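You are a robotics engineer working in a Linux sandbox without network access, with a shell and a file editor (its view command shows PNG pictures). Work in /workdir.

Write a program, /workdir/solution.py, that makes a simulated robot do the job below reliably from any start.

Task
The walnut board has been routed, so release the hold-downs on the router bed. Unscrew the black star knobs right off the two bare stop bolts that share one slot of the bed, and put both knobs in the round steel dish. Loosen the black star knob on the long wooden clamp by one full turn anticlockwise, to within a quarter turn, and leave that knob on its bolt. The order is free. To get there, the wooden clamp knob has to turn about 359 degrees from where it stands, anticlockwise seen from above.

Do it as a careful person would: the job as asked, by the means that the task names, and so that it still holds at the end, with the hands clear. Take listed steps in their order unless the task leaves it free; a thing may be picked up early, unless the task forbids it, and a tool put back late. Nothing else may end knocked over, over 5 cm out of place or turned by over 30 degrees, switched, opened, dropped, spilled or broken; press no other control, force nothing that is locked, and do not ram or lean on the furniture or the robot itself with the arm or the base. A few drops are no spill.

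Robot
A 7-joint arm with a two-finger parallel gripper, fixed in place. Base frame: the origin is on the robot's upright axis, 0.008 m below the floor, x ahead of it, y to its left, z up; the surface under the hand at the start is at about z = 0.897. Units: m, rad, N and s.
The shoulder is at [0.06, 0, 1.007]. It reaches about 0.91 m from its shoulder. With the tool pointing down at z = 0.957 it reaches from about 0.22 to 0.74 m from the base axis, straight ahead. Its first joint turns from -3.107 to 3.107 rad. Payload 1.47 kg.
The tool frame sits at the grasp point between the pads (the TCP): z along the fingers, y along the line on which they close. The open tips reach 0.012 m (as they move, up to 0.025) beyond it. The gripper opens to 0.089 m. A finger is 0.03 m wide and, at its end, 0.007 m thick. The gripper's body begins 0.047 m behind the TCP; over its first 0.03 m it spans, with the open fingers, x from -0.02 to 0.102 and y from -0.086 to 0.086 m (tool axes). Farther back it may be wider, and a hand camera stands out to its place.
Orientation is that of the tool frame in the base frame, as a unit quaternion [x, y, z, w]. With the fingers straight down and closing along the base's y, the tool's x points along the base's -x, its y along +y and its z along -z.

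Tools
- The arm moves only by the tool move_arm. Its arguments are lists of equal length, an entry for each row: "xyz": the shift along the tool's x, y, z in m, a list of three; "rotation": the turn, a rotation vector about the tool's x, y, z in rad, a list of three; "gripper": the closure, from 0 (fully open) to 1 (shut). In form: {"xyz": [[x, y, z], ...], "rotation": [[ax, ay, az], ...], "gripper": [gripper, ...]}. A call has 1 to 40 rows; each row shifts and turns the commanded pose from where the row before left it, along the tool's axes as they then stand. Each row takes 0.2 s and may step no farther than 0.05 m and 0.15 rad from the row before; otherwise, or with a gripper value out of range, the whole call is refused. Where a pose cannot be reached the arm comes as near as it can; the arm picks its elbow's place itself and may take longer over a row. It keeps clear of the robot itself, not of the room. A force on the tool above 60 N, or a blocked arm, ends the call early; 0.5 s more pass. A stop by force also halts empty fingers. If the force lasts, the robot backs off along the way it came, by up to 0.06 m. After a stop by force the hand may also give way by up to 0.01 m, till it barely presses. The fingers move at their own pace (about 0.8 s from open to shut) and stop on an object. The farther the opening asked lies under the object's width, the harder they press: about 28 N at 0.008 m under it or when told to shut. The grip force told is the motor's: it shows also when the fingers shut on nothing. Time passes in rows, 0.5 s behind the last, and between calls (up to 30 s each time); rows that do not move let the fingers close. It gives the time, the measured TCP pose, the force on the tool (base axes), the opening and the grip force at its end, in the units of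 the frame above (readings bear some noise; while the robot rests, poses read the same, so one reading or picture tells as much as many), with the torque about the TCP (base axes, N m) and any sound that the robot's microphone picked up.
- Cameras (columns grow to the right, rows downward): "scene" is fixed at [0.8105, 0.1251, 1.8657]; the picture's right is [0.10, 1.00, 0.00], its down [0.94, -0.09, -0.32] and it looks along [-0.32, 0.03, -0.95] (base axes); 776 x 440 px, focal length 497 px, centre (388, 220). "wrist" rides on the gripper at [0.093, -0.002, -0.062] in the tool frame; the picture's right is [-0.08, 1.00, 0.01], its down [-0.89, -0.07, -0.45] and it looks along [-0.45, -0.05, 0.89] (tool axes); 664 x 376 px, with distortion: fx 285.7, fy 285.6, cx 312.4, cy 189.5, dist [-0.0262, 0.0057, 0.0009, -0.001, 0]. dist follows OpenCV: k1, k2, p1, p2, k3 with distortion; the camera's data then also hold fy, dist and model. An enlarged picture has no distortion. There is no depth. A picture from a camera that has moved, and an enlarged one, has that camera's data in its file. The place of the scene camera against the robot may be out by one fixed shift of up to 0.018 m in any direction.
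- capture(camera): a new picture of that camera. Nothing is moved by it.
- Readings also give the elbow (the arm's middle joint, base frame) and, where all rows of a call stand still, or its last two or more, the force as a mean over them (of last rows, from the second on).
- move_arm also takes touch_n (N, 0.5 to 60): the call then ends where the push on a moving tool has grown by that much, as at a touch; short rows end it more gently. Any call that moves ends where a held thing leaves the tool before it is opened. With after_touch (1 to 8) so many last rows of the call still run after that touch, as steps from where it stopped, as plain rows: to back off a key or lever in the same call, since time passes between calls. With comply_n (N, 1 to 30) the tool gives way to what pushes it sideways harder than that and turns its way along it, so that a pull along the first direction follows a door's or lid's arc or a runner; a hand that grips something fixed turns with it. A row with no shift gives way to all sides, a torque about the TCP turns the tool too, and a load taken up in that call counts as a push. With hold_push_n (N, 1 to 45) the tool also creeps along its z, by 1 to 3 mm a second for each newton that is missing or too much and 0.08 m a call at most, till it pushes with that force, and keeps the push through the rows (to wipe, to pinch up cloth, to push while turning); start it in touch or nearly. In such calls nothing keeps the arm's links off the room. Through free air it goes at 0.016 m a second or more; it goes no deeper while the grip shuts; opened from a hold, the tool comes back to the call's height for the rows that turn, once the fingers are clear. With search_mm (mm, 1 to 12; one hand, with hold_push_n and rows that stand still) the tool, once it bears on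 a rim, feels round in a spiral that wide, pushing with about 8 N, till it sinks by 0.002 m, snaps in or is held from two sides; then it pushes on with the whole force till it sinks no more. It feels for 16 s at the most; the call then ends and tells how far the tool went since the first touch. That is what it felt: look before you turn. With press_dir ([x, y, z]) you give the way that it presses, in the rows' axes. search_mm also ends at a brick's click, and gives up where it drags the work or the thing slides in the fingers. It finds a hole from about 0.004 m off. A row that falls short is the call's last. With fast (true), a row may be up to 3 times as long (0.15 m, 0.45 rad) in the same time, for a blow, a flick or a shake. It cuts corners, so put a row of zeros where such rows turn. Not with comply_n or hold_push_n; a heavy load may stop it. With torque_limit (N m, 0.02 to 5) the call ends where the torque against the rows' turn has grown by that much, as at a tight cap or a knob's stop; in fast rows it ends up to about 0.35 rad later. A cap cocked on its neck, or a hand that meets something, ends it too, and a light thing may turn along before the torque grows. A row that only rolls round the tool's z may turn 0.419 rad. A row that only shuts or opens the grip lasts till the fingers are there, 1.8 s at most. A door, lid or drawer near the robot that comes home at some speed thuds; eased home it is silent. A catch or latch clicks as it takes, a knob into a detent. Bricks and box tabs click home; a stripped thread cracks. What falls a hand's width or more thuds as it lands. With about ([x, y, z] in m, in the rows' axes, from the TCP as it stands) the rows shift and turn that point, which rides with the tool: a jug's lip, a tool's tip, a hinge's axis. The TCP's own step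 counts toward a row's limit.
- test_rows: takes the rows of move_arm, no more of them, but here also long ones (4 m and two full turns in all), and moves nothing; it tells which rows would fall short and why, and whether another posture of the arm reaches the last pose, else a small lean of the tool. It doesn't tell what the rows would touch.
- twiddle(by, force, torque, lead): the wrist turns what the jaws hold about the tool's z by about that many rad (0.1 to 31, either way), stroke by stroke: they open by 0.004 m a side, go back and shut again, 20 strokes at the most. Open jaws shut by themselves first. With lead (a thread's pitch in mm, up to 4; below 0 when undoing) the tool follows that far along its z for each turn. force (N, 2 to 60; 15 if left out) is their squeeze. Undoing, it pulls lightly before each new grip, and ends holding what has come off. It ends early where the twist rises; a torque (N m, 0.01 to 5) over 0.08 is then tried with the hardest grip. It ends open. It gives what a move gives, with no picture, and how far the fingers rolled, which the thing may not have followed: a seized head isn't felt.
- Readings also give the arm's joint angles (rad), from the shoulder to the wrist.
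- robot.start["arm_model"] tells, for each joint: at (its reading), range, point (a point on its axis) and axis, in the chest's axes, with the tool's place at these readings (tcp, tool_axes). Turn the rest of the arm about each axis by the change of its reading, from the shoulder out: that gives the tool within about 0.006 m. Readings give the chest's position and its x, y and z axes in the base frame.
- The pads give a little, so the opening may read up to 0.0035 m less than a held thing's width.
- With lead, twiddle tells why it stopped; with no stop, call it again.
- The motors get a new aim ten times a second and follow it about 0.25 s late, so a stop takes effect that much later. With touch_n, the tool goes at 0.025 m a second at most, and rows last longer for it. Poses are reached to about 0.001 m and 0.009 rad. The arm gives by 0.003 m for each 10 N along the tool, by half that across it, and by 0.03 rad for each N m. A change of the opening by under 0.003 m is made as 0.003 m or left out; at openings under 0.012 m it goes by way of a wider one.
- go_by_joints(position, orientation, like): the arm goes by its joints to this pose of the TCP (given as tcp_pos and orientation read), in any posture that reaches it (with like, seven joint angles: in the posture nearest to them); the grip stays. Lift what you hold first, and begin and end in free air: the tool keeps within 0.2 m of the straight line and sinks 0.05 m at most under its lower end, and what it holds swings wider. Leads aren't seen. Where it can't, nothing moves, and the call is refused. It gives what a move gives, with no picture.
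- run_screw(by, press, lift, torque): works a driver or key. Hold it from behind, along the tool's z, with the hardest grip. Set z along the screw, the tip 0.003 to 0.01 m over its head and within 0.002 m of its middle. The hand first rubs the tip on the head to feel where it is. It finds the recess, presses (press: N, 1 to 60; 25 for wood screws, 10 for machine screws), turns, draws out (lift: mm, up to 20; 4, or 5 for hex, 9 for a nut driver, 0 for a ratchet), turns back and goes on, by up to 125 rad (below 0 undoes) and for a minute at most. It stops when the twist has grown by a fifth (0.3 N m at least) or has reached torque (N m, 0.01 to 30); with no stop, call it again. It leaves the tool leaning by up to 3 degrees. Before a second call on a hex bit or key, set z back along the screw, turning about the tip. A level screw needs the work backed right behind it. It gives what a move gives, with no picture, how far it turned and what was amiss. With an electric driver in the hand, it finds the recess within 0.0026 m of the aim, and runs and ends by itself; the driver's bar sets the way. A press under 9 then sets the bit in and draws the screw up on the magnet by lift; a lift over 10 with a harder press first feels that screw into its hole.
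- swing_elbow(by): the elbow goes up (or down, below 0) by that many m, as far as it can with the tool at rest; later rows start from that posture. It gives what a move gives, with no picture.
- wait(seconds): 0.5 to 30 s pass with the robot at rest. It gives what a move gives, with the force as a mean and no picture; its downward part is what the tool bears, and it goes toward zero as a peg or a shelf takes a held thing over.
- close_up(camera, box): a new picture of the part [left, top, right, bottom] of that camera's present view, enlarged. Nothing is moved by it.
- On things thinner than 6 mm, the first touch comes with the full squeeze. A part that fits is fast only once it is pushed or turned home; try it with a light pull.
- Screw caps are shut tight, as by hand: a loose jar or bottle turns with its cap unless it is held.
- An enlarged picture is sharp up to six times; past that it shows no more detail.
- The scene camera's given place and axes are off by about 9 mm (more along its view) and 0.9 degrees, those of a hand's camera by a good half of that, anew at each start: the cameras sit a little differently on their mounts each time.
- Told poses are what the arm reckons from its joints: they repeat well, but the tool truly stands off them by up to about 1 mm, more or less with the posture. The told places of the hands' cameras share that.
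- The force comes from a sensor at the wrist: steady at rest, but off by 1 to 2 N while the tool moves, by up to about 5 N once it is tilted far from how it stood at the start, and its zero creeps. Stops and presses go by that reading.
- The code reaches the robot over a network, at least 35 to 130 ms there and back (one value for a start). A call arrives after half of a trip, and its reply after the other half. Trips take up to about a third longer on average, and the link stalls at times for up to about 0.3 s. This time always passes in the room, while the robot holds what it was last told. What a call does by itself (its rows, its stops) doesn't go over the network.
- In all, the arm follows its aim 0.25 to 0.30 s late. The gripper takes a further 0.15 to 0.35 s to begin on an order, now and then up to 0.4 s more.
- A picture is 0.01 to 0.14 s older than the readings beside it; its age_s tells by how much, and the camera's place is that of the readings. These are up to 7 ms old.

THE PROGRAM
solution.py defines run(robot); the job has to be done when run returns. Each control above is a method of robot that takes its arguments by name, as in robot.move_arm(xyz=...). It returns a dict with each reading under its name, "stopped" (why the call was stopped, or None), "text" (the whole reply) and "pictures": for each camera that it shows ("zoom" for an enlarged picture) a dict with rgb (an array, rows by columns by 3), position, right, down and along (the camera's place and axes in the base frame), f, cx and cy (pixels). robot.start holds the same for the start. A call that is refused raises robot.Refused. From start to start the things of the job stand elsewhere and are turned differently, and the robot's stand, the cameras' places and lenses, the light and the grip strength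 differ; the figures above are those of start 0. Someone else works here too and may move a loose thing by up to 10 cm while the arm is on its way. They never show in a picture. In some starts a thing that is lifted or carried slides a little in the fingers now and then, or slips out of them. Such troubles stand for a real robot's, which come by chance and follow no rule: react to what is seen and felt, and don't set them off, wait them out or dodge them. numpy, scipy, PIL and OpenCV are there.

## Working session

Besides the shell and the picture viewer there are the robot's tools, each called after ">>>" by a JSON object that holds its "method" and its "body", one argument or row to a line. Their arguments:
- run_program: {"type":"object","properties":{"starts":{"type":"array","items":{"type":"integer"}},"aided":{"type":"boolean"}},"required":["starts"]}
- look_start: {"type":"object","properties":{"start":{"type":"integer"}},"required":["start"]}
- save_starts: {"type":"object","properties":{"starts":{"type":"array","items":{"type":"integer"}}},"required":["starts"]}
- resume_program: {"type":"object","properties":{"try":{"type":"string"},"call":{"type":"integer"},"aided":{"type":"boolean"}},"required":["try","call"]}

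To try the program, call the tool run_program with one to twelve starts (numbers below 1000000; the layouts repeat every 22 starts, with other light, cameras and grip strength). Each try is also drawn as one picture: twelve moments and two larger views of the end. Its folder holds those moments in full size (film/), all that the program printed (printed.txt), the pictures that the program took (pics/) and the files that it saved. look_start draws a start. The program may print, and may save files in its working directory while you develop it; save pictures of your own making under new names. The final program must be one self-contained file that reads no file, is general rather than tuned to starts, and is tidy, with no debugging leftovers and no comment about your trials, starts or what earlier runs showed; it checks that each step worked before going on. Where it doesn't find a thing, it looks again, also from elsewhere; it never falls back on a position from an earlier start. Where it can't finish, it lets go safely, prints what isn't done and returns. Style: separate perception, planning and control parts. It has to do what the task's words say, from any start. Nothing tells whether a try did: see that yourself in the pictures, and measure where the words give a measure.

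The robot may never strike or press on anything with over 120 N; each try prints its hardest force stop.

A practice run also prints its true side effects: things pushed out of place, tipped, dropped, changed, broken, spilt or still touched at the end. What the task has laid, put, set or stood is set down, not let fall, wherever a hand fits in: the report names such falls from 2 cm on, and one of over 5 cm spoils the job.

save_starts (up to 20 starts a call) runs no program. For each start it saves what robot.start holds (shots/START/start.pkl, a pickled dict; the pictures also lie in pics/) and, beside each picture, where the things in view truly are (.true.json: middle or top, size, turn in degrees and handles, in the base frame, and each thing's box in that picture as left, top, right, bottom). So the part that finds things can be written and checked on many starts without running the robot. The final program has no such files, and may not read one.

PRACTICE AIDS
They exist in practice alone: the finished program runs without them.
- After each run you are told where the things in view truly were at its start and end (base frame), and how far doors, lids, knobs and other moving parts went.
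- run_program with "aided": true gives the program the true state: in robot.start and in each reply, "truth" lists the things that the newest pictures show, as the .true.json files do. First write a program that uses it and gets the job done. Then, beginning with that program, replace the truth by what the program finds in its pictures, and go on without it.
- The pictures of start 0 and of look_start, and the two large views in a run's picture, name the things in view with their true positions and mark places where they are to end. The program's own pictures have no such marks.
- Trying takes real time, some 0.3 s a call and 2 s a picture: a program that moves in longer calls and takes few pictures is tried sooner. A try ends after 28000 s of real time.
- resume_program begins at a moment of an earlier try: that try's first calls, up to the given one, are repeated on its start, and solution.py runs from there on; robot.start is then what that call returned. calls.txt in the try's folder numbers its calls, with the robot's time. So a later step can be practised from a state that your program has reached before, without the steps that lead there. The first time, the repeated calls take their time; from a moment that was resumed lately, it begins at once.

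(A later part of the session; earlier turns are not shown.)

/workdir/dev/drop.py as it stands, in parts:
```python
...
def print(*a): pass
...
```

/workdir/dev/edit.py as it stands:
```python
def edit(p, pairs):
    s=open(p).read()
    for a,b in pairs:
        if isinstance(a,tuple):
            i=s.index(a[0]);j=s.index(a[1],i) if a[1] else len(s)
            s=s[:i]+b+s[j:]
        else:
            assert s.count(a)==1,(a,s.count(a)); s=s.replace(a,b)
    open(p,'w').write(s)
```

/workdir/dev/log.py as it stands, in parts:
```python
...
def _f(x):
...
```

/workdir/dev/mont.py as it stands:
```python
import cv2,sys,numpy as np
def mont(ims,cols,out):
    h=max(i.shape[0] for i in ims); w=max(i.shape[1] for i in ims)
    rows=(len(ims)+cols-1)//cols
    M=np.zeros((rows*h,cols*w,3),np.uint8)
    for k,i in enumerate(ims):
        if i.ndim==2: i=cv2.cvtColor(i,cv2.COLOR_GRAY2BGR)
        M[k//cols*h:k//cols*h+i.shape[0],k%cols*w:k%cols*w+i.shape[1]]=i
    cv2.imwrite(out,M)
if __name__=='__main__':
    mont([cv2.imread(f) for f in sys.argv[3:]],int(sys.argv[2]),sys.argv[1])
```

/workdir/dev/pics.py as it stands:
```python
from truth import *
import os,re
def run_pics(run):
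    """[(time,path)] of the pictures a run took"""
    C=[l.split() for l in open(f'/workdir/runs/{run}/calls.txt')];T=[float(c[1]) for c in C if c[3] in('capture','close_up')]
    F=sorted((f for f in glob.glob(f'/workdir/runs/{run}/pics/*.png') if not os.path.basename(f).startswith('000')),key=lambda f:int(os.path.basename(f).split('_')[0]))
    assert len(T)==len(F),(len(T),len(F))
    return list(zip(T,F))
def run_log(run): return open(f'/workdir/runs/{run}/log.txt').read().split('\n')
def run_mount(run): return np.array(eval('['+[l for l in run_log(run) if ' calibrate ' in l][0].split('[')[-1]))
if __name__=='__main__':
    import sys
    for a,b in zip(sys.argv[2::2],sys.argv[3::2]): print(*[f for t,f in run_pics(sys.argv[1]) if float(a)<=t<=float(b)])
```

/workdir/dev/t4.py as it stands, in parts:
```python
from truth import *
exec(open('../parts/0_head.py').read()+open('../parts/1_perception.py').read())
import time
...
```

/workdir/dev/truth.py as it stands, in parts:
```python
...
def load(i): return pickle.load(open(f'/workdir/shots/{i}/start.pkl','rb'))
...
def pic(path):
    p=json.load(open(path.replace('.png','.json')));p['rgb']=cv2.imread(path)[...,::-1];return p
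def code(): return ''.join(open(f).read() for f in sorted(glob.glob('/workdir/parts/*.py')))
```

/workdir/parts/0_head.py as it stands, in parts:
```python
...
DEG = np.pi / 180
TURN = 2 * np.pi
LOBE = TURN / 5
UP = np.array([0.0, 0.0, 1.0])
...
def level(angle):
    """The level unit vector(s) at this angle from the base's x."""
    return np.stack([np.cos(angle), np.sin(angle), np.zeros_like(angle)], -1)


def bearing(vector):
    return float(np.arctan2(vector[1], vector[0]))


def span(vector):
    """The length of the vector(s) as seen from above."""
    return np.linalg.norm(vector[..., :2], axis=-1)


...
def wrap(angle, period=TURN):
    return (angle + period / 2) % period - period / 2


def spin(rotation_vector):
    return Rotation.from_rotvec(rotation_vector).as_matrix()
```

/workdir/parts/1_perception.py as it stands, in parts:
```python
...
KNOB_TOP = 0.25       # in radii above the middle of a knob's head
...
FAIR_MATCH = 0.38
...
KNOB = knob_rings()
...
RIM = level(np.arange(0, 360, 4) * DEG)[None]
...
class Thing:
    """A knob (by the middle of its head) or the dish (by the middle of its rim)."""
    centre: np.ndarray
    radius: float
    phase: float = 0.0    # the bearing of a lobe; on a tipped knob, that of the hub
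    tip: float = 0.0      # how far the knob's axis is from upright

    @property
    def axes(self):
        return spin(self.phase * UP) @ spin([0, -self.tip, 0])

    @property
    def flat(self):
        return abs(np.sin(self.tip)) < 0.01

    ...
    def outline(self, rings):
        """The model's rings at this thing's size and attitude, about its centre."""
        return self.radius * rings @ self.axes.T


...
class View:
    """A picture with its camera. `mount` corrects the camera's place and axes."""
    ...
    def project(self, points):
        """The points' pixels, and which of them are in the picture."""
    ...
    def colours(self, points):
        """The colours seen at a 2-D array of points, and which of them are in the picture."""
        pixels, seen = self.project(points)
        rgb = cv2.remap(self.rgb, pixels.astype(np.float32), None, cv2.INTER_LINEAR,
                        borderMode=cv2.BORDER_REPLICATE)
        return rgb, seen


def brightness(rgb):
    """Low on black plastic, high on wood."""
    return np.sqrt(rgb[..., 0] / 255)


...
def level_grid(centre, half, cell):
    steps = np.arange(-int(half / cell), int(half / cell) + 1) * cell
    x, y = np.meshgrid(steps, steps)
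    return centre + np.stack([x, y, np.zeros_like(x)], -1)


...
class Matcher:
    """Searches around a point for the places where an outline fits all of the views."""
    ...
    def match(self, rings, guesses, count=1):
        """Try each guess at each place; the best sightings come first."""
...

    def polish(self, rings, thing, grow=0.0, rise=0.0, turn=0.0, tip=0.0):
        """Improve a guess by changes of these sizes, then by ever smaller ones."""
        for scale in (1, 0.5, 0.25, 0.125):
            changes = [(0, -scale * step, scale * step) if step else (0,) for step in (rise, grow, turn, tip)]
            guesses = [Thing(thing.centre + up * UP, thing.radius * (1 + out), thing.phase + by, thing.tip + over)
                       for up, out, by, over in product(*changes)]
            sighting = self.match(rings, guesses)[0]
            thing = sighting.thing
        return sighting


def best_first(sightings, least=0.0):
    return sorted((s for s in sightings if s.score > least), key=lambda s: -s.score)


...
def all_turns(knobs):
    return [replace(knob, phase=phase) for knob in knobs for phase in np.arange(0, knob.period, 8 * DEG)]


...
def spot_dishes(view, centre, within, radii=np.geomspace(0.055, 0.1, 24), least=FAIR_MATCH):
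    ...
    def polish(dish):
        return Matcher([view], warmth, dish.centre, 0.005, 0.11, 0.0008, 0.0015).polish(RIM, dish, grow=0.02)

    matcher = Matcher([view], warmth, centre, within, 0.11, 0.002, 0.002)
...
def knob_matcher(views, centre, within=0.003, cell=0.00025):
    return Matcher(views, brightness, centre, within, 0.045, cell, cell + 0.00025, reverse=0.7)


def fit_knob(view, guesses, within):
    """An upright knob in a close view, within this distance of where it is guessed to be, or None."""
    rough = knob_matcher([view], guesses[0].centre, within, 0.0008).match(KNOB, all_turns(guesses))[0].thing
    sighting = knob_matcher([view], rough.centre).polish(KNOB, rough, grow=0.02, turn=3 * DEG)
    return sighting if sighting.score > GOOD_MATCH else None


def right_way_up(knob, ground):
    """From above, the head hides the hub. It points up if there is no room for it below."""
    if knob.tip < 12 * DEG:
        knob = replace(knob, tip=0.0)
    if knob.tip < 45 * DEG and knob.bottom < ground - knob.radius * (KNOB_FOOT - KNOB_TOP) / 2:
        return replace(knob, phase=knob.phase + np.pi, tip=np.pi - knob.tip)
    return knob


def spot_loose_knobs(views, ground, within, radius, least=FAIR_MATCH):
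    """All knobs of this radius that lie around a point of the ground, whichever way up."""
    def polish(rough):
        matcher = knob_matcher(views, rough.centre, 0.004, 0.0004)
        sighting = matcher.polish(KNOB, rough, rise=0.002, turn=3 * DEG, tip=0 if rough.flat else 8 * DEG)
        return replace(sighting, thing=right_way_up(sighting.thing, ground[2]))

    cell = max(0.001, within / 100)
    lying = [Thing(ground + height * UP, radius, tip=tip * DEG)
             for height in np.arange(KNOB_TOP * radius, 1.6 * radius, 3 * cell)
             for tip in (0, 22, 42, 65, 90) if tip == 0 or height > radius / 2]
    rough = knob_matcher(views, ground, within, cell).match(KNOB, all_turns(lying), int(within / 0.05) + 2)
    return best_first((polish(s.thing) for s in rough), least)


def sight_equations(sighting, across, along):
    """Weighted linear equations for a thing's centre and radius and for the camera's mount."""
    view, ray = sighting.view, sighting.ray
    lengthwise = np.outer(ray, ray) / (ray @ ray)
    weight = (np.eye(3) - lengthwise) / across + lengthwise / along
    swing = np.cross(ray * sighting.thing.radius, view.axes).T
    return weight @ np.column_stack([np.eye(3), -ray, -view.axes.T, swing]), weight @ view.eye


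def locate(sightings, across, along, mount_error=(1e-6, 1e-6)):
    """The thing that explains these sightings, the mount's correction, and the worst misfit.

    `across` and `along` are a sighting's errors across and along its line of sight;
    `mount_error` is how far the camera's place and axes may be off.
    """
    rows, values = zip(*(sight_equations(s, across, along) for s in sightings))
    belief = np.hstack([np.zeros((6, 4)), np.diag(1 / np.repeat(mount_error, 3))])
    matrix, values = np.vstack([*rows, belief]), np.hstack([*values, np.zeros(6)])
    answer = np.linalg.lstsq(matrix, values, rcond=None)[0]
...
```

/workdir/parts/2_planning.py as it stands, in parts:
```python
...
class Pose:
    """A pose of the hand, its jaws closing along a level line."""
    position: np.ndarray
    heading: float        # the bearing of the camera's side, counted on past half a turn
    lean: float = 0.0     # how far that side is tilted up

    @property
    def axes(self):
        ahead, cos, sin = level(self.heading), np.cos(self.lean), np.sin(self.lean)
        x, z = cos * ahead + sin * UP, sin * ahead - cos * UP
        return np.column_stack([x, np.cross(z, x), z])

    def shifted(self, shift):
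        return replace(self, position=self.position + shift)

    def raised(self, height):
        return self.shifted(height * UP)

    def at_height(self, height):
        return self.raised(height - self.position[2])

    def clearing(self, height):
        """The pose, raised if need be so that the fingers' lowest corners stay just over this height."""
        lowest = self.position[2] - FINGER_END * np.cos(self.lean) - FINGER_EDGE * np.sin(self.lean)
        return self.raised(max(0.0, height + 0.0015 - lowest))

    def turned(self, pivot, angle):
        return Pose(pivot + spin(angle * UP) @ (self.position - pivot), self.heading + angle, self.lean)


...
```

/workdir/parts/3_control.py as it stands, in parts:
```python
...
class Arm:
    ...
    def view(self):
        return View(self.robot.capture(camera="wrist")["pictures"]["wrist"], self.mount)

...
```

View /tmp/m.png

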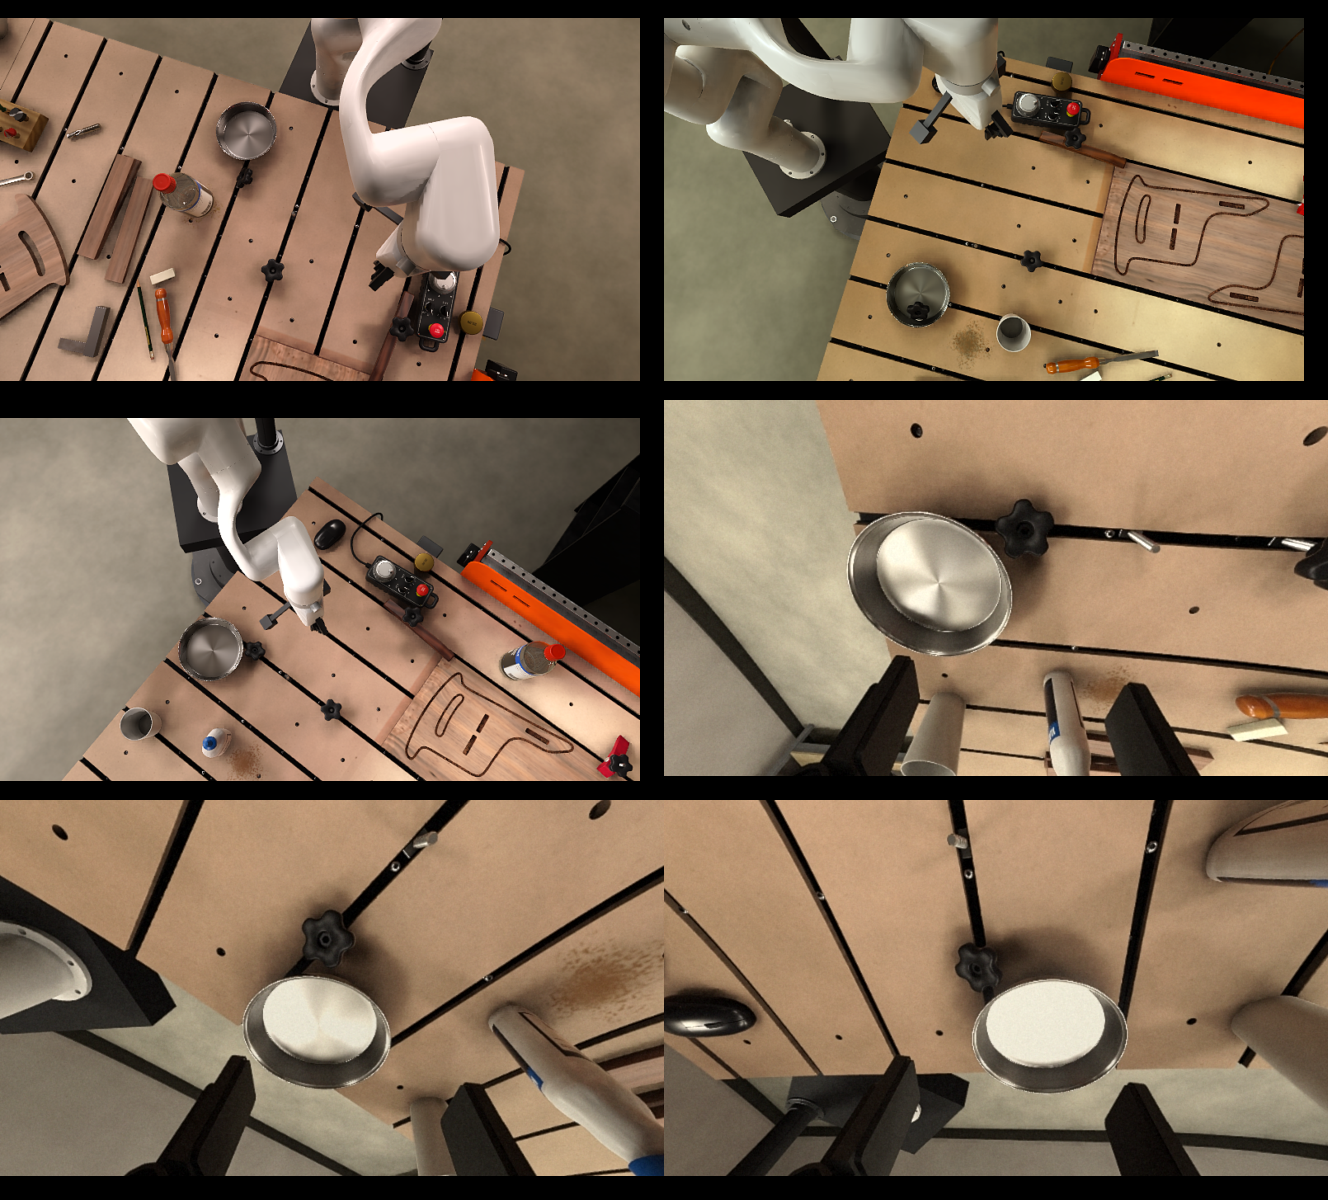

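```bash
cd /workdir; cat dev/truth.py | head -30; cat dev/t9.py | head -30; for r in 028_start12 028_start8 028_start19; do grep -e ' calibrate ' runs/$r/log.txt | cut -c1-190; grep inspect_dish runs/$r/log.txt | tail -1;  grep -e 'spot_loose' runs/$r/log.txt | cut -d' ' -f1 | tail -16 | tr '\n' ' '; echo; done; nproc
```

```text
import pickle,json,numpy as np,glob
def starts(): return sorted(int(p.split('/')[-1]) for p in glob.glob('/workdir/shots/*'))
def load(i): return pickle.load(open(f'/workdir/shots/{i}/start.pkl','rb'))
def truth(i):
    T={}
    for j in starts():
        if j%22==i%22:
            for c in('scene','wrist'):
                for t in json.load(open(f'/workdir/shots/{j}/pics/000_{c}.true.json'))['things']: T.setdefault(t['name'],t)
    return T
import cv2
def shots(run):
    S=pickle.load(open(glob.glob(f'/workdir/runs/{run}/**/shots.pkl',recursive=True)[0],'rb'))
    for s in S: s['pic']['rgb']=cv2.imdecode(s['pic']['rgb'],1)
    return S
def pic(path):
    p=json.load(open(path.replace('.png','.json')));p['rgb']=cv2.imread(path)[...,::-1];return p
def code(): return ''.join(open(f).read() for f in sorted(glob.glob('/workdir/parts/*.py')))
from pics import *
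import time,sys
exec(code()+open('log.py').read().split('_L = []')[0])
from multiprocessing import Pool
def job(a):
    run,t0,kind,g,w,R,tr=a;M=run_mount(run)
    V=[View(pic(f),M) for t,f in run_pics(run) if t<t0+0.6 and kind in f][-3:]
    s=time.process_time();S=spot_loose_knobs(V,np.array(g),w,R,0.3)
    return f"{t0} {kind} {time.process_time()-s:.0f}s "+' '.join(_f(x) if span(x.thing.centre[:2]-tr)<0.015 else f'({x.score:.2f})' for x in S)
r='021_start2';b=0.8255;R=0.02545
J=[(r,333,'wrist',[0.6,0.047,b],0.17,R,[0.511,0.039]),(r,352,'zoom',[0.512,0.039,b],0.03,R,[0.511,0.039]),(r,734,'wrist',[0.47,0.265,b],0.17,R,[0.441,0.266]),
(r,984,'zoom',[0.437,0.263,b],0.03,R,[0.441,0.266]),(r,1060,'zoom',[0.46,0.263,b],0.03,R,[0.462,0.263]),(r,1156,'wrist',[0.61,0.013,b],0.17,R,[0.674,-0.031]),(r,1219,'wrist',[0.63,-0.108,b],0.17,R,[0.674,-0.031]),
(r,1283,'wrist',[0.595,0.113,b],0.17,R,[0.674,-0.031]),(r,1478,'wrist',[0.61,0.013,b],0.31,R,[0.674,-0.031]),(r,1556,'wrist',[0.7,0.2,b],0.31,R,[0.699,0.195]),
(r,1098,'zoom',[0.631,-0.108,0.8395],0.058,R,[0.625,-0.081]),(r,1141,'zoom',[0.631,-0.108,0.8395],0.058,R,[0,0])]
if __name__=='__main__': print(*Pool(4).map(job,J),sep='\n')
35 calibrate None [0.4343 0.0459 0.8595 R25.7 ph24] [0.5691 0.0539 0.8603 R25.7 ph-5] [0.5733 0.3541 0.9043 R25.7 ph19] [0.2937 -0.1287 0.8687 R72.5 ph0] [-0.0004, 0.0025, 0.0041, 0.0006, -0
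336 inspect_dish None [0.2975 -0.1280 0.8697 R70.8 ph0] stowed 
290 336 352 368 381 397 412 426 444 458 474 488 504 518 535 550 
32 calibrate None [0.5022 0.2589 0.8382 R24.9 ph64] [0.5981 0.3494 0.8399 R24.9 ph34] [0.4155 0.5859 0.8705 R24.9 ph64] [0.5264 0.0921 0.8496 R72.3 ph0] [0.004, 0.0063, 0.0015, 0.0, 0.0054, 
569 inspect_dish None [0.5247 0.0951 0.8490 R69.8 ph0] stowed 
485 524 569 584 600 615 631 646 664 679 695 710 727 741 757 771 
34 calibrate None [0.5907 0.0892 0.8447 R25.1 ph60] [0.6855 0.1717 0.8536 R25.1 ph32] [0.5233 0.4059 0.8868 R25.1 ph56] [0.4887 -0.0756 0.8466 R77.8 ph0] [-0.0055, -0.005, 0.0088, 0.007, 0.0
1711 inspect_dish None [0.4876 -0.0762 0.8520 R77.3 ph0] stowed 
1728 1744 1759 1776 1790 1807 1825 1840 1856 1872 1887 1903 1919 1935 1952 1969 
2
```

```bash
cd /workdir/dev; cat > t10.py <<'EOF'
from pics import *
import time,sys
from mont import mont
exec(code()+open('log.py').read().split('_L = []')[0])
def views(run,t0):
    M=run_mount(run); return [View(pic(f),M) for t,f in run_pics(run) if t0-14<t<t0+0.6][-3:]
J=[('028_start19',1744,[0.511,0.025,0.8133],0.03,0.0251),('028_start8',569,[0.5247,0.0951,0.8201],0.058,0.0249),('028_start12',352,[0.372,-0.03,0.8274],0.17,0.0257)]
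if __name__=='__main__':
  ims=[]
  for run,t0,g,w,R in J:
    V=views(run,t0);S=spot_loose_knobs(V,np.array(g),w,R,0.2);print(run,_f(S))
    for v in V:
        im=np.ascontiguousarray(v.rgb[...,::-1]).astype(np.uint8);k=S[0].thing
        c=v.project(k.centre)[0];r=np.abs(v.project(k.centre+k.outline(KNOB))[0]-c).max()*1.9;s=200/r
        A=np.array([[s,0,200-s*c[0]],[0,s,200-s*c[1]]]);im=cv2.warpAffine(im,A,(400,400));im=(255*(im/255)**0.6).astype(np.uint8)
        for p in v.project(k.centre+k.outline(KNOB))[0][3]: cv2.circle(im,tuple(int(x) for x in A@[*p,1]),1,(0,255,0),-1)
        ims.append(im)
  mont(ims,3,'/tmp/m.png')
EOF
python3 t10.py
```

```text
028_start19 0.42[0.5110 0.0240 0.8281 R25.1 ph282 tip25] 0.26[0.5096 -0.0016 0.8416 R25.1 ph69 tip50]
028_start8 0.28[0.5325 0.0465 0.8563 R24.9 ph98 tip38] 0.27[0.5029 0.0503 0.8556 R24.9 ph66 tip39] 0.25[0.5737 0.1073 0.8563 R24.9 ph185 tip51]
028_start12 0.46[0.3975 -0.0945 0.8420 R25.7 ph85 tip52] 0.28[0.2892 0.0408 0.8448 R25.7 ph95 tip80] 0.27[0.3192 0.0425 0.8450 R25.7 ph96 tip80] 0.25[0.3462 0.0442 0.8453 R25.7 ph97 tip80] 0.24[0.3902 0.0467 0.8460 R25.7 ph96 tip80]
```

View /tmp/m.png

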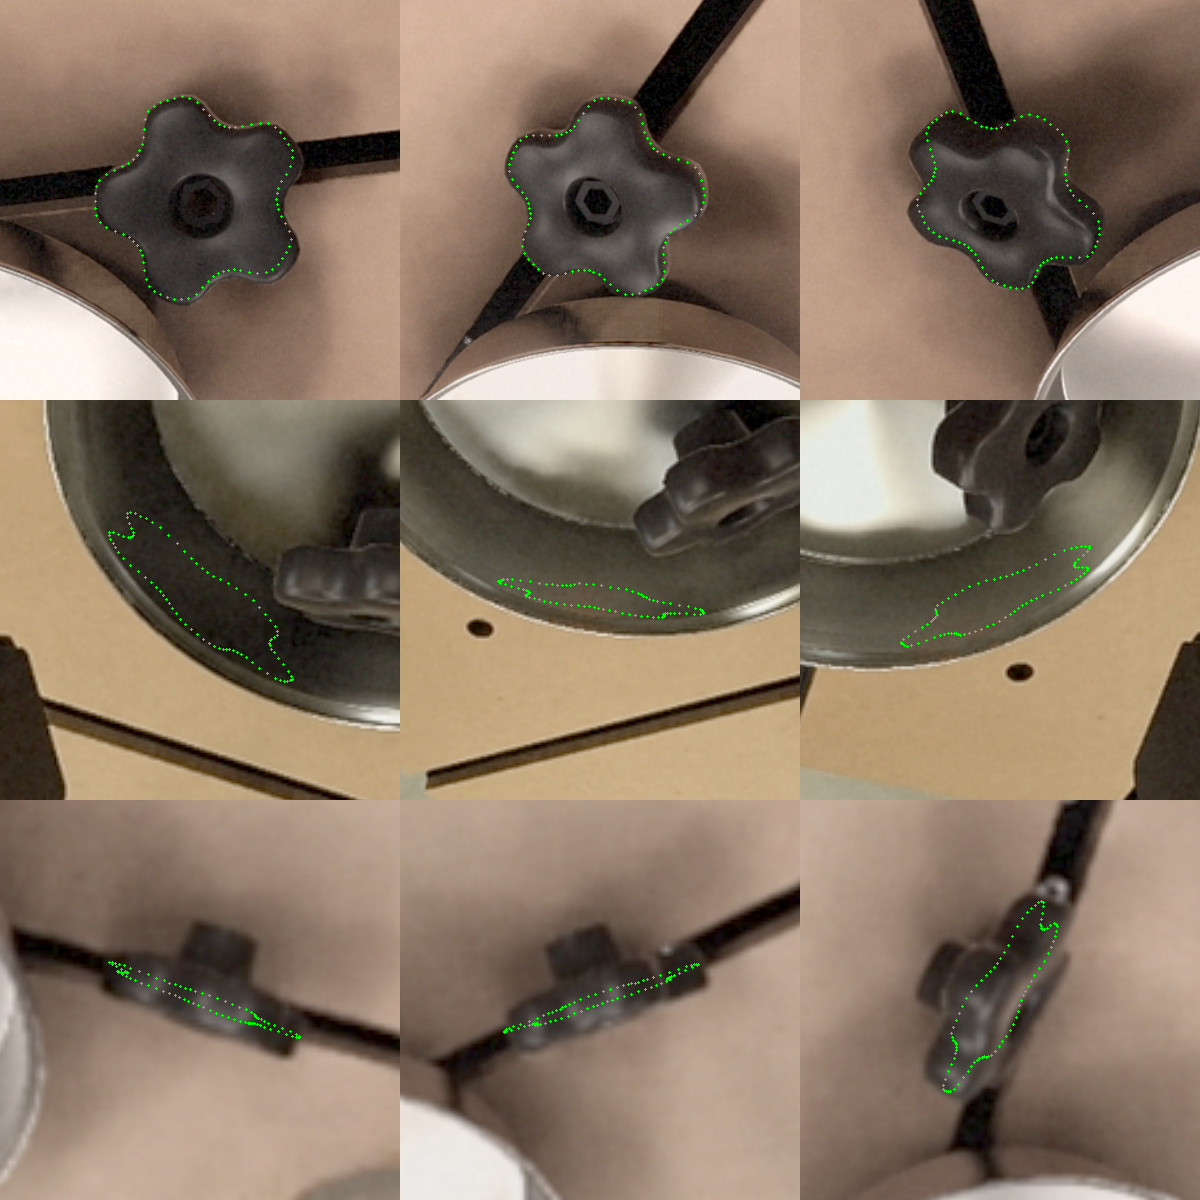

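```bash
cd /workdir; mkdir -p old/v4; cp parts/*.py old/v4/; cat > dev/mkset.py <<'EOF'
from pics import *
import pickle
N=r'(-?[0-9.]+)'
S=[]
for run in ['020_start1','021_start2','022_start3','027_start11','027_start12','027_start19','028_start12','028_start19','028_start8']:
    L=run_log(run); cal=[l for l in L if ' calibrate ' in l][0]
    x,y,z,R=map(float,re.search(rf'\[{N} {N} {N} R{N}',cal).groups());R/=1e3;bed=z-1.25*R
    for i,l in enumerate(L):
        if ' spot_loose_knobs ' not in l: continue
        t=float(l.split()[0]);P=[f for tt,f in run_pics(run) if tt<t+0.6][-3:]
        if len({f.split('_')[-1] for f in P})>1: continue
        tr=next((k for k in L[i:] if ' TRUTH' in k),'');m=re.search(rf'front +\[{N}, {N}, {N}\] tilt(\d+)',tr)
        T=list(map(float,m.groups())) if m else {'028_start12':[.397,-.092,.84,52],'028_start8':[.552,.075,.83,38]}.get(run) if 'GAVE' in L[-1] and t>(300 if '12' in run else 540) else None
        if not T: continue
        hand=eval(re.search(r' p(\[[^]]*\])',[k for k in L[:i] if ' follow ' in k][-1]).group(1))
        if ' inspect_dish ' in L[i+1]:
            x,y,z,D=map(float,re.search(rf'\[{N} {N} {N} R{N}',L[i+1]).groups());g=[x,y,z-0.69*(z-bed)];w=D/1e3-0.012;kind='dish'
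            if t<100: T=[9,9,9,0]
        elif 'zoom' in P[0]:
            if np.hypot(hand[0]-T[0],hand[1]-T[1])>0.04: g=[*hand[:2],bed]
            else: g=[*T[:2],bed]
            w=0.03;kind='close'
        else: g=[*hand[:2],bed];w=0.17 if hand[2]-bed<0.24 else 0.31;kind='wide'
        there=np.hypot(g[0]-T[0],g[1]-T[1])<w
        old=[(float(a),float(b),float(c)) for a,b,c in re.findall(rf'{N}\[{N} {N}',l)]
        sc=max([a for a,b,c in old if np.hypot(b-T[0],c-T[1])<0.015]+[0])
        rear=list(map(float,re.findall(rf'\[{N} {N} {N} R',cal)[1]))
        S.append(dict(run=run,t=t,kind=kind,P=P,g=g,w=w,R=R,T=T,there=there,old=sc,rear=rear))
pickle.dump(S,open('set.pkl','wb'))
for k in('dish','close','wide'): print(k,sum(s['kind']==k and not s['there'] for s in S),'neg;',sorted(s['old'] for s in S if s['kind']==k and s['there']))
EOF
cd dev; python3 mkset.py; grep -n -e 'phase' -e 'period' -e '\.flat' ../parts/2_planning.py ../parts/3_control.py | cut -c1-170
```

```text
dish 89 neg; [0, 0.51, 0.52, 0.52, 0.52, 0.53, 0.53, 0.53, 0.53, 0.53, 0.53, 0.54, 0.54, 0.54, 0.54, 0.54, 0.54, 0.55, 0.6, 0.61, 0.66, 0.67, 0.67, 0.68, 0.69, 0.7, 0.7, 0.7, 0.71, 0.71, 0.71, 0.71, 0.71, 0.71, 0.71, 0.72, 0.72, 0.72, 0.72, 0.72, 0.72, 0.72, 0.72, 0.72, 0.73, 0.73, 0.73, 0.74, 0.75, 0.75]
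close 55 neg; [0, 0, 0, 0.5, 0.51, 0.51, 0.51, 0.51, 0.52, 0.53, 0.54, 0.54, 0.54, 0.54, 0.55, 0.55, 0.55, 0.55, 0.55, 0.55, 0.55, 0.55, 0.62, 0.67, 0.67, 0.68, 0.68, 0.68, 0.68, 0.68, 0.73, 0.73, 0.74, 0.76, 0.77, 0.77, 0.77, 0.77, 0.79, 0.79, 0.79, 0.8, 0.8, 0.8, 0.8, 0.81, 0.81, 0.81, 0.81, 0.81, 0.81, 0.81, 0.81, 0.81, 0.82, 0.82, 0.82, 0.82, 0.82, 0.82, 0.82, 0.82, 0.82, 0.82, 0.82, 0.82, 0.82, 0.82, 0.83, 0.83, 0.83, 0.83, 0.83, 0.83, 0.83, 0.83, 0.84, 0.86]
wide 21 neg; [0, 0, 0, 0, 0, 0, 0, 0, 0, 0, 0, 0, 0, 0, 0, 0, 0, 0, 0, 0, 0, 0, 0, 0, 0, 0.4, 0.43, 0.43, 0.44, 0.44, 0.45, 0.45, 0.45, 0.45, 0.46, 0.46, 0.46, 0.46, 0.46, 0.47, 0.47, 0.47, 0.47, 0.47, 0.48, 0.48, 0.5, 0.53, 0.55, 0.57, 0.62, 0.63, 0.65, 0.67, 0.68, 0.69, 0.69, 0.7, 0.7, 0.71, 0.73, 0.74, 0.74, 0.74, 0.75, 0.75, 0.76, 0.76, 0.77, 0.77, 0.77, 0.77, 0.78, 0.78, 0.79, 0.79, 0.79, 0.8, 0.8, 0.8, 0.8, 0.8, 0.8, 0.8, 0.81, 0.81, 0.81, 0.81, 0.81, 0.82, 0.82, 0.83, 0.83]
../parts/2_planning.py:190:    heading = sector.first + (knob.phase - TURN / 4 - sector.first) % (LOBE / 2)
../parts/2_planning.py:210:    square = knob.phase + (TURN / 4 if knob.flat else 0)
../parts/2_planning.py:219:            askew = lean + abs(wrap(offset, knob.period / 2)) + abs(slide) / knob.radius + misses
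../parts/3_control.py:276:        return replace(knob, centre=knob.centre + rise * UP, phase=knob.phase + turn)
../parts/3_control.py:296:            seen = replace(expected, phase=found.thing.phase)
../parts/3_control.py:299:        lag = (expected.phase - seen.phase + 7 * DEG) % LOBE - 7 * DEG
../parts/3_control.py:300:        return replace(seen, phase=expected.phase - lag)
../parts/3_control.py:305:        goal, stalls = knob.phase + angle, 0
../parts/3_control.py:306:        while knob.phase < goal - 8 * DEG:
../parts/3_control.py:307:            turned = self.stroke(knob, sector, min(sweep, goal - knob.phase))
../parts/3_control.py:312:            stalls += turned.phase < knob.phase + 5 * DEG
../parts/3_control.py:333:            arm.grip(grip, width if knob.flat else HUB_WIDTH * knob.radius)    # a tipped knob may rise on edge
```

```bash
cd /workdir; cat > /tmp/e4.py <<'EOF'
exec(open('dev/edit.py').read())
edit('parts/1_perception.py', [
('''    phase: float = 0.0    # the bearing of a lobe; on a tipped knob, that of the hub
    tip: float = 0.0      # how far the knob's axis is from upright
''', '''    phase: float = 0.0    # the bearing of a lobe while the knob is upright
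    tip: float = 0.0      # how far the knob is tipped from there
    hub: float = 0.0      # the bearing toward which its hub then points
'''),
('''        return spin(self.phase * UP) @ spin([0, -self.tip, 0])
''', '''        return spin(self.tip * level(self.hub - TURN / 4)) @ spin(self.phase * UP)
'''),
(('''    @property
    def period(self):''', '''    @property
    def bottom'''), ''),
(('    def polish(self, rings, thing,', 'def best_first'), '''    def polish(self, rings, thing, **steps):
        """Improve a guess by changing these of its fields by these steps, then by ever smaller ones."""
        for scale in (1, 0.5, 0.25, 0.125):
            values = [[getattr(thing, name) + by * step for by in (0, -scale, scale)] for name, step in steps.items()]
            sighting = self.match(rings, [replace(thing, **dict(zip(steps, mix))) for mix in product(*values)])[0]
            thing = sighting.thing
        return sighting


'''),
('np.arange(0, knob.period, 8 * DEG)]', 'np.arange(0, LOBE, 8 * DEG)]'),
('''        return Matcher([view], warmth, dish.centre, 0.005, 0.11, 0.0008, 0.0015).polish(RIM, dish, grow=0.02)
''', '''        return Matcher([view], warmth, dish.centre, 0.005, 0.11, 0.0008, 0.0015).polish(RIM, dish, radius=0.0015)
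'''),
('polish(KNOB, rough, grow=0.02, turn=3 * DEG)', 'polish(KNOB, rough, radius=0.0005, phase=3 * DEG)'),
('''        return replace(knob, phase=knob.phase + np.pi, tip=np.pi - knob.tip)
''', '''        return replace(knob, phase=2 * knob.hub + np.pi - knob.phase, tip=np.pi - knob.tip, hub=knob.hub + np.pi)
'''),
('''    if knob.tip < 12 * DEG:
''', '''    if knob.tip < 12 * DEG:
'''),
(('def spot_loose_knobs(', 'def sight_equations'), '''def spot_loose_knobs(views, ground, within, radius, least=FAIR_MATCH):
    """All knobs of this radius that lie close around a point of the ground, whichever way up."""
    def polish(knob):
        for cell, angle in ((0.001, 9 * DEG), (0.0004, 3 * DEG)):
            tilt = {} if knob.flat else {"tip": angle, "hub": 2 * angle}
            matcher = knob_matcher(views, knob.centre, 8 * cell, cell)
            sighting = matcher.polish(KNOB, knob, centre=3 * cell * UP, phase=angle, **tilt)
            knob = sighting.thing
        return replace(sighting, thing=right_way_up(knob, ground[2]))

    lying = [Thing(ground + height * UP, radius, hub + roll, tip * DEG, hub)
             for height in np.arange(KNOB_TOP * radius, 1.6 * radius, 0.0035)
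             for tip in (0, 22, 42, 65, 90) if tip == 0 or height > radius / 2
             for hub in np.arange(0, TURN if tip else LOBE, 10 * DEG)
             for roll in np.arange(3) * LOBE / 3]
    rough = knob_matcher(views, ground, within, 0.001).match(KNOB, lying, round(within / 0.015))
    return best_first((polish(s.thing) for s in rough), least)


def dark_spots(views, centre, within, count=4):
    """The places around this point where all views show a black blob, the blackest first."""
    places = level_grid(centre, within, 0.002)
    rgb, seen = map(np.array, zip(*(view.colours(places) for view in views)))
    shade = np.where(seen.sum(0) > 1, (brightness(rgb) * seen).max(0), 1)
    shade = cv2.GaussianBlur(shade / np.median(shade[seen.all(0)]), (0, 0), 3)
    spots = []
    while len(spots) < count and shade.min() < 0.62:
        spots.append(places[np.unravel_index(shade.argmin(), shade.shape)])
        shade[span(places - spots[-1]) < 0.04] = 1
    return spots


'''),
])
edit('parts/2_planning.py', [
('''    square = knob.phase + (TURN / 4 if knob.flat else 0)
''', '''    square, period = (bearing(knob.axes[:, 0]) + TURN / 4, LOBE / 2) if knob.flat else (knob.hub, TURN / 2)
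'''),
('wrap(offset, knob.period / 2)', 'wrap(offset, period)'),
])
EOF
python3 /tmp/e4.py; cd dev; cat > t11.py <<'EOF'
from pics import *
import time,sys,pickle
exec(code()+open('log.py').read().split('_L = []')[0])
S=pickle.load(open('set.pkl','rb'))
out=[];cnt=[]
for s in S:
    if s['kind']!='wide': continue
    V=[View(pic(f),run_mount(s['run'])) for f in s['P']];g=np.array(s['g']);T=np.array(s['T'][:3])
    D=dark_spots(V,g+0.7*s['R']*UP,s['w'],12);cnt.append(len(D))
    if s['there']:
        d=[span(p-T) for p in D];k=int(np.argmin(d)) if d else -1
        out.append(f"{k}:{d[k]*1e3:.0f}" if d and d[k]<0.03 else f"X({s['run'][2:]}@{s['t']:.0f} off{span(g-T)*100:.0f} seen{sum(v.project(T)[1] for v in V)})")
print(*out);print(np.bincount(cnt))
EOF
time python3 t11.py
```

```text
0:14 0:12 0:13 0:13 1:14 3:2 1:3 0:7 0:8 2:12 3:6 2:10 5:19 9:23 0:7 1:12 2:3 1:8 1:5 2:6 1:6 0:6 0:12 2:15 2:1 1:3 3:7 1:2 2:12 2:2 1:3 0:5 2:0 1:3 0:11 0:1 0:4 0:6 0:5 0:4 0:5 0:5 0:5 0:6 0:7 0:5 0:2 0:3 0:4 0:4 0:2 0:2 0:6 3:7 3:6 0:4 3:3 0:7 3:1 4:8 3:6 0:10 0:11 0:8 2:10 1:8 1:10 0:12 4:7 3:1 2:6 4:7 3:1 3:5 2:3 3:6 3:2 2:3 0:4 0:4 0:5 3:6 2:3 3:4 7:22 X(8_start19@1952 off22 seen1) 0:5 1:4 4:14 2:27 3:25 1:12 2:12
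[ 0  1  5  7 24 10 24 11 11  1  0  1 19]
real	0m4.868s
user	0m4.564s
sys	0m0.147s
```

```bash
cd /workdir; cat > /tmp/e5.py <<'EOF'
exec(open('dev/edit.py').read())
edit('parts/1_perception.py', [
(('def dark_spots(', 'def sight_equations'), '''def dark_spots(views, centre, within):
    """The places around this point where the views agree on a black blob, the blackest and nearest first."""
    places = level_grid(centre, within, 0.002)
    rgb, seen = map(np.array, zip(*(view.colours(places) for view in views)))
    lightest = np.where(seen.sum(0) > 1, (brightness(rgb) * seen).max(0), 1)
    shade = cv2.GaussianBlur(lightest, (0, 0), 3) / np.percentile(brightness(views[0].rgb), 70)
    cost = np.where(shade < 0.6, shade + span(places - centre), np.inf)
    while cost.min() < np.inf:
        spot = places[np.unravel_index(cost.argmin(), cost.shape)]
        cost[span(places - spot) < 0.045] = np.inf
        yield spot


'''),
])
EOF
python3 /tmp/e5.py; cd dev; sed -i "s/D=dark_spots(V,g+0.7\*s\['R'\]\*UP,s\['w'\],12)/D=[p for p in dark_spots(V,g+0.7*s['R']*UP,s['w']) if span(p-s['rear'])>0.035]/" t11.py; python3 t11.py
cat > t12.py <<'EOF'
from pics import *
import time,sys,pickle
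exec(code()+open('log.py').read().split('_L = []')[0])
from multiprocessing import Pool
cv2.setNumThreads(1)
S=pickle.load(open('set.pkl','rb'))
J=[];keys=set()
for s in S:
    key=(s['run'],s['kind'],bool(s['there']),tuple(np.round(np.array(s['T'][:2])/0.03)) if s['there'] else 0)
    if key in keys or s['old']>0.62 or (s['kind']=='wide' and (s['old']>0.44 or not s['there'])) or (not s['there'] and (s['kind']=='close' or s['run'][:3]=='028')): continue
    keys.add(key);J.append(s)
def job(s):
    V=[View(pic(f),run_mount(s['run'])) for f in s['P']];g=np.array(s['g']);T=np.array(s['T'][:3]);t=time.process_time()
    if s['kind']=='wide':
        D=[p for p in dark_spots(V,g+0.7*s['R']*UP,s['w']) if span(p-s['rear'])>0.035][:3]
        F=[x for p in D for x in spot_loose_knobs(V,at_height(p,g[2]),0.02,s['R'],0.1)]
    else: F=spot_loose_knobs(V,g,s['w'],s['R'],0.1)
    tr=[x for x in F if span(x.thing.centre-T)<0.015][:1];fa=[x.score for x in F if span(x.thing.centre-T)>0.03]
    return f"{s['run'][2:]}@{s['t']:.0f} {s['kind']} {time.process_time()-t:.0f}s tilt{s['T'][3]:.0f} old{s['old']} "+' '.join(f'{x.score:.2f} tip{x.thing.tip/DEG:.0f}' for x in tr)+(' MISS' if s['there'] and not tr else '')+f" ({max(fa+[0]):.2f})"
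if __name__=='__main__': print(*Pool(2).map(job,J,1),sep='\n')
EOF
time python3 t12.py
```

```text
0:16 0:12 0:15 0:13 0:14 0:2 0:3 1:18 1:8 1:16 1:10 1:15 2:22 3:23 0:7 0:12 0:3 0:8 0:5 0:3 0:6 0:6 0:12 0:13 0:1 0:3 0:5 0:2 0:12 0:1 0:3 0:6 0:0 0:4 0:9 1:1 0:4 0:6 0:5 0:4 0:5 0:5 0:5 0:6 0:4 0:5 0:4 0:3 0:4 0:2 0:2 0:2 0:6 0:6 0:4 0:4 0:3 0:7 2:3 0:6 0:4 0:10 1:11 0:10 0:9 0:11 0:10 0:12 0:7 1:1 0:6 0:7 1:2 0:5 0:3 0:7 2:2 0:3 0:3 0:4 0:4 0:4 0:3 1:24 2:22 X(8_start19@1952 off22 seen1) 0:5 0:4 0:8 0:27 0:25 0:12 0:13
[ 0  3 11 12 25 10 22 10  2  2  4  3  0  1  4  0  2  0  1  0  0  0  0  0
  0  2]
0_start1@41 dish 11s tilt0 old0  (0.29)
1_start2@44 dish 11s tilt0 old0  (0.29)
1_start2@984 close 7s tilt90 old0.62 0.80 tip90 (0.23)
1_start2@1156 wide 19s tilt90 old0 0.52 tip90 (0.19)
2_start3@48 dish 11s tilt0 old0  (0.26)
2_start3@666 close 7s tilt36 old0.55 0.83 tip36 (0.00)
2_start3@1282 dish 10s tilt0 old0.6 0.60 tip0 (0.27)
7_start11@50 dish 11s tilt0 old0  (0.29)
7_start11@1634 dish 10s tilt0 old0.51 0.52 tip0 (0.28)
7_start12@47 dish 10s tilt0 old0  (0.29)
7_start12@354 wide 18s tilt90 old0 0.49 tip90 (0.21)
7_start12@393 close 7s tilt90 old0.55 0.55 tip89 (0.21)
7_start19@50 dish 11s tilt0 old0  (0.31)
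7_start19@1190 close 7s tilt36 old0.55 0.85 tip36 (0.00)
7_start19@1361 dish 11s tilt40 old0.53 0.53 tip41 (0.32)
8_start12@368 close 7s tilt52 old0 0.57 tip53 (0.26)
8_start12@381 wide 19s tilt52 old0 0.50 tip51 (0.29)
8_start19@748 dish 10s tilt180 old0.61 0.62 tip180 (0.28)
8_start19@1728 wide 19s tilt23 old0.4 0.51 tip25 (0.23)
8_start19@1744 close 8s tilt23 old0 0.52 tip25 (0.00)
8_start8@569 dish 12s tilt38 old0 0.32 tip49 (0.32)
8_start8@600 wide 19s tilt38 old0 0.44 tip40 (0.31)
real	2m14.134s
user	4m14.233s
sys	0m1.408s
```

```bash
cd /workdir/dev; cat > t13.py <<'EOF'
src=open('t12.py').read().split("if __name__")[0]
exec(src)
J=[s for s in J if s['kind']!='wide' and (s['kind']=='dish' or s['old']==0)]
K=[s for s in S if s['kind']=='close' and not s['there'] and np.hypot(s['g'][0]-s['rear'][0],s['g'][1]-s['rear'][1])>0.06]
J+=K[:3]
for run in('023_start69','023_start68'):
    L=run_log(run);cal=[l for l in L if ' calibrate ' in l][0];N=r'(-?[0-9.]+)'
    x,y,z,R=map(float,re.search(rf'\[{N} {N} {N} R{N}',cal).groups());R/=1e3;bed=z-1.25*R
    A=[list(map(float,a)) for a in re.findall(rf'\[{N} {N} {N} R{N}',[l for l in L if 'inspect_dish' in l][-1])];x,y,z,D=A[0]
    J.append(dict(run=run,t=0,kind='dish',P=[f for t,f in run_pics(run)][-3:],g=[x,y,z-0.69*(z-bed)],w=D/1e3-0.012,R=R,T=A[2][:3]+[0],there=True,old=0,rear=A[1][:3]))
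def shade(rgb): return float(sys.argv[1])*np.log(rgb.mean(-1)+float(sys.argv[2]))
def knob_matcher(views, centre, within=0.003, cell=0.00025): return Matcher(views, shade, centre, within, 0.045, cell, cell + 0.00025, reverse=0.7)
def job(s):
    V=[View(pic(f),run_mount(s['run'])) for f in s['P']];T=np.array(s['T'][:3]);F=spot_loose_knobs(V,np.array(s['g']),s['w'],s['R'],0.1)
    tr=[x for x in F if span(x.thing.centre-T)<0.015][:1];fa=[x.score for x in F if span(x.thing.centre-T)>0.03 and span(x.thing.centre-s['rear'])>0.03]
    return f"{s['run'][9:]}@{s['t']:.0f}{s['kind'][0]} "+' '.join(f'{x.score:.2f} tip{x.thing.tip/DEG:.0f}' for x in tr)+f" ({max(fa+[0]):.2f})"
if __name__=='__main__': print(*Pool(2).map(job,J,1),sep=' | ')
EOF
python3 t13.py 0.35 10; echo; python3 t13.py 0.7 20
```

```text
1@41d  (0.29) | 2@44d  (0.30) | 3@48d  (0.27) | 3@1282d 0.65 tip0 (0.26) | 11@50d  (0.30) | 11@1634d 0.57 tip0 (0.28) | 12@47d  (0.30) | 19@50d  (0.30) | 19@1361d 0.59 tip41 (0.34) | 12@368c 0.60 tip53 (0.28) | 19@748d 0.67 tip180 (0.29) | 19@1744c 0.56 tip25 (0.00) | 8@569d 0.47 tip42 (0.32) | 1@353c  (0.29) | 1@367c  (0.25) | 1@385c  (0.28) | 69@0d 0.51 tip0 (0.28) | 68@0d 0.56 tip0 (0.31)

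1@41d  (0.35) | 2@44d  (0.34) | 3@48d  (0.32) | 3@1282d 0.71 tip0 (0.30) | 11@50d  (0.33) | 11@1634d 0.63 tip0 (0.33) | 12@47d  (0.33) | 19@50d  (0.34) | 19@1361d 0.63 tip40 (0.38) | 12@368c 0.67 tip52 (0.00) | 19@748d 0.72 tip180 (0.32) | 19@1744c 0.61 tip25 (0.00) | 8@569d 0.52 tip42 (0.34) | 1@353c  (0.30) | 1@367c  (0.25) | 1@385c  (0.30) | 69@0d 0.54 tip0 (0.33) | 68@0d 0.61 tip0 (0.36)
```

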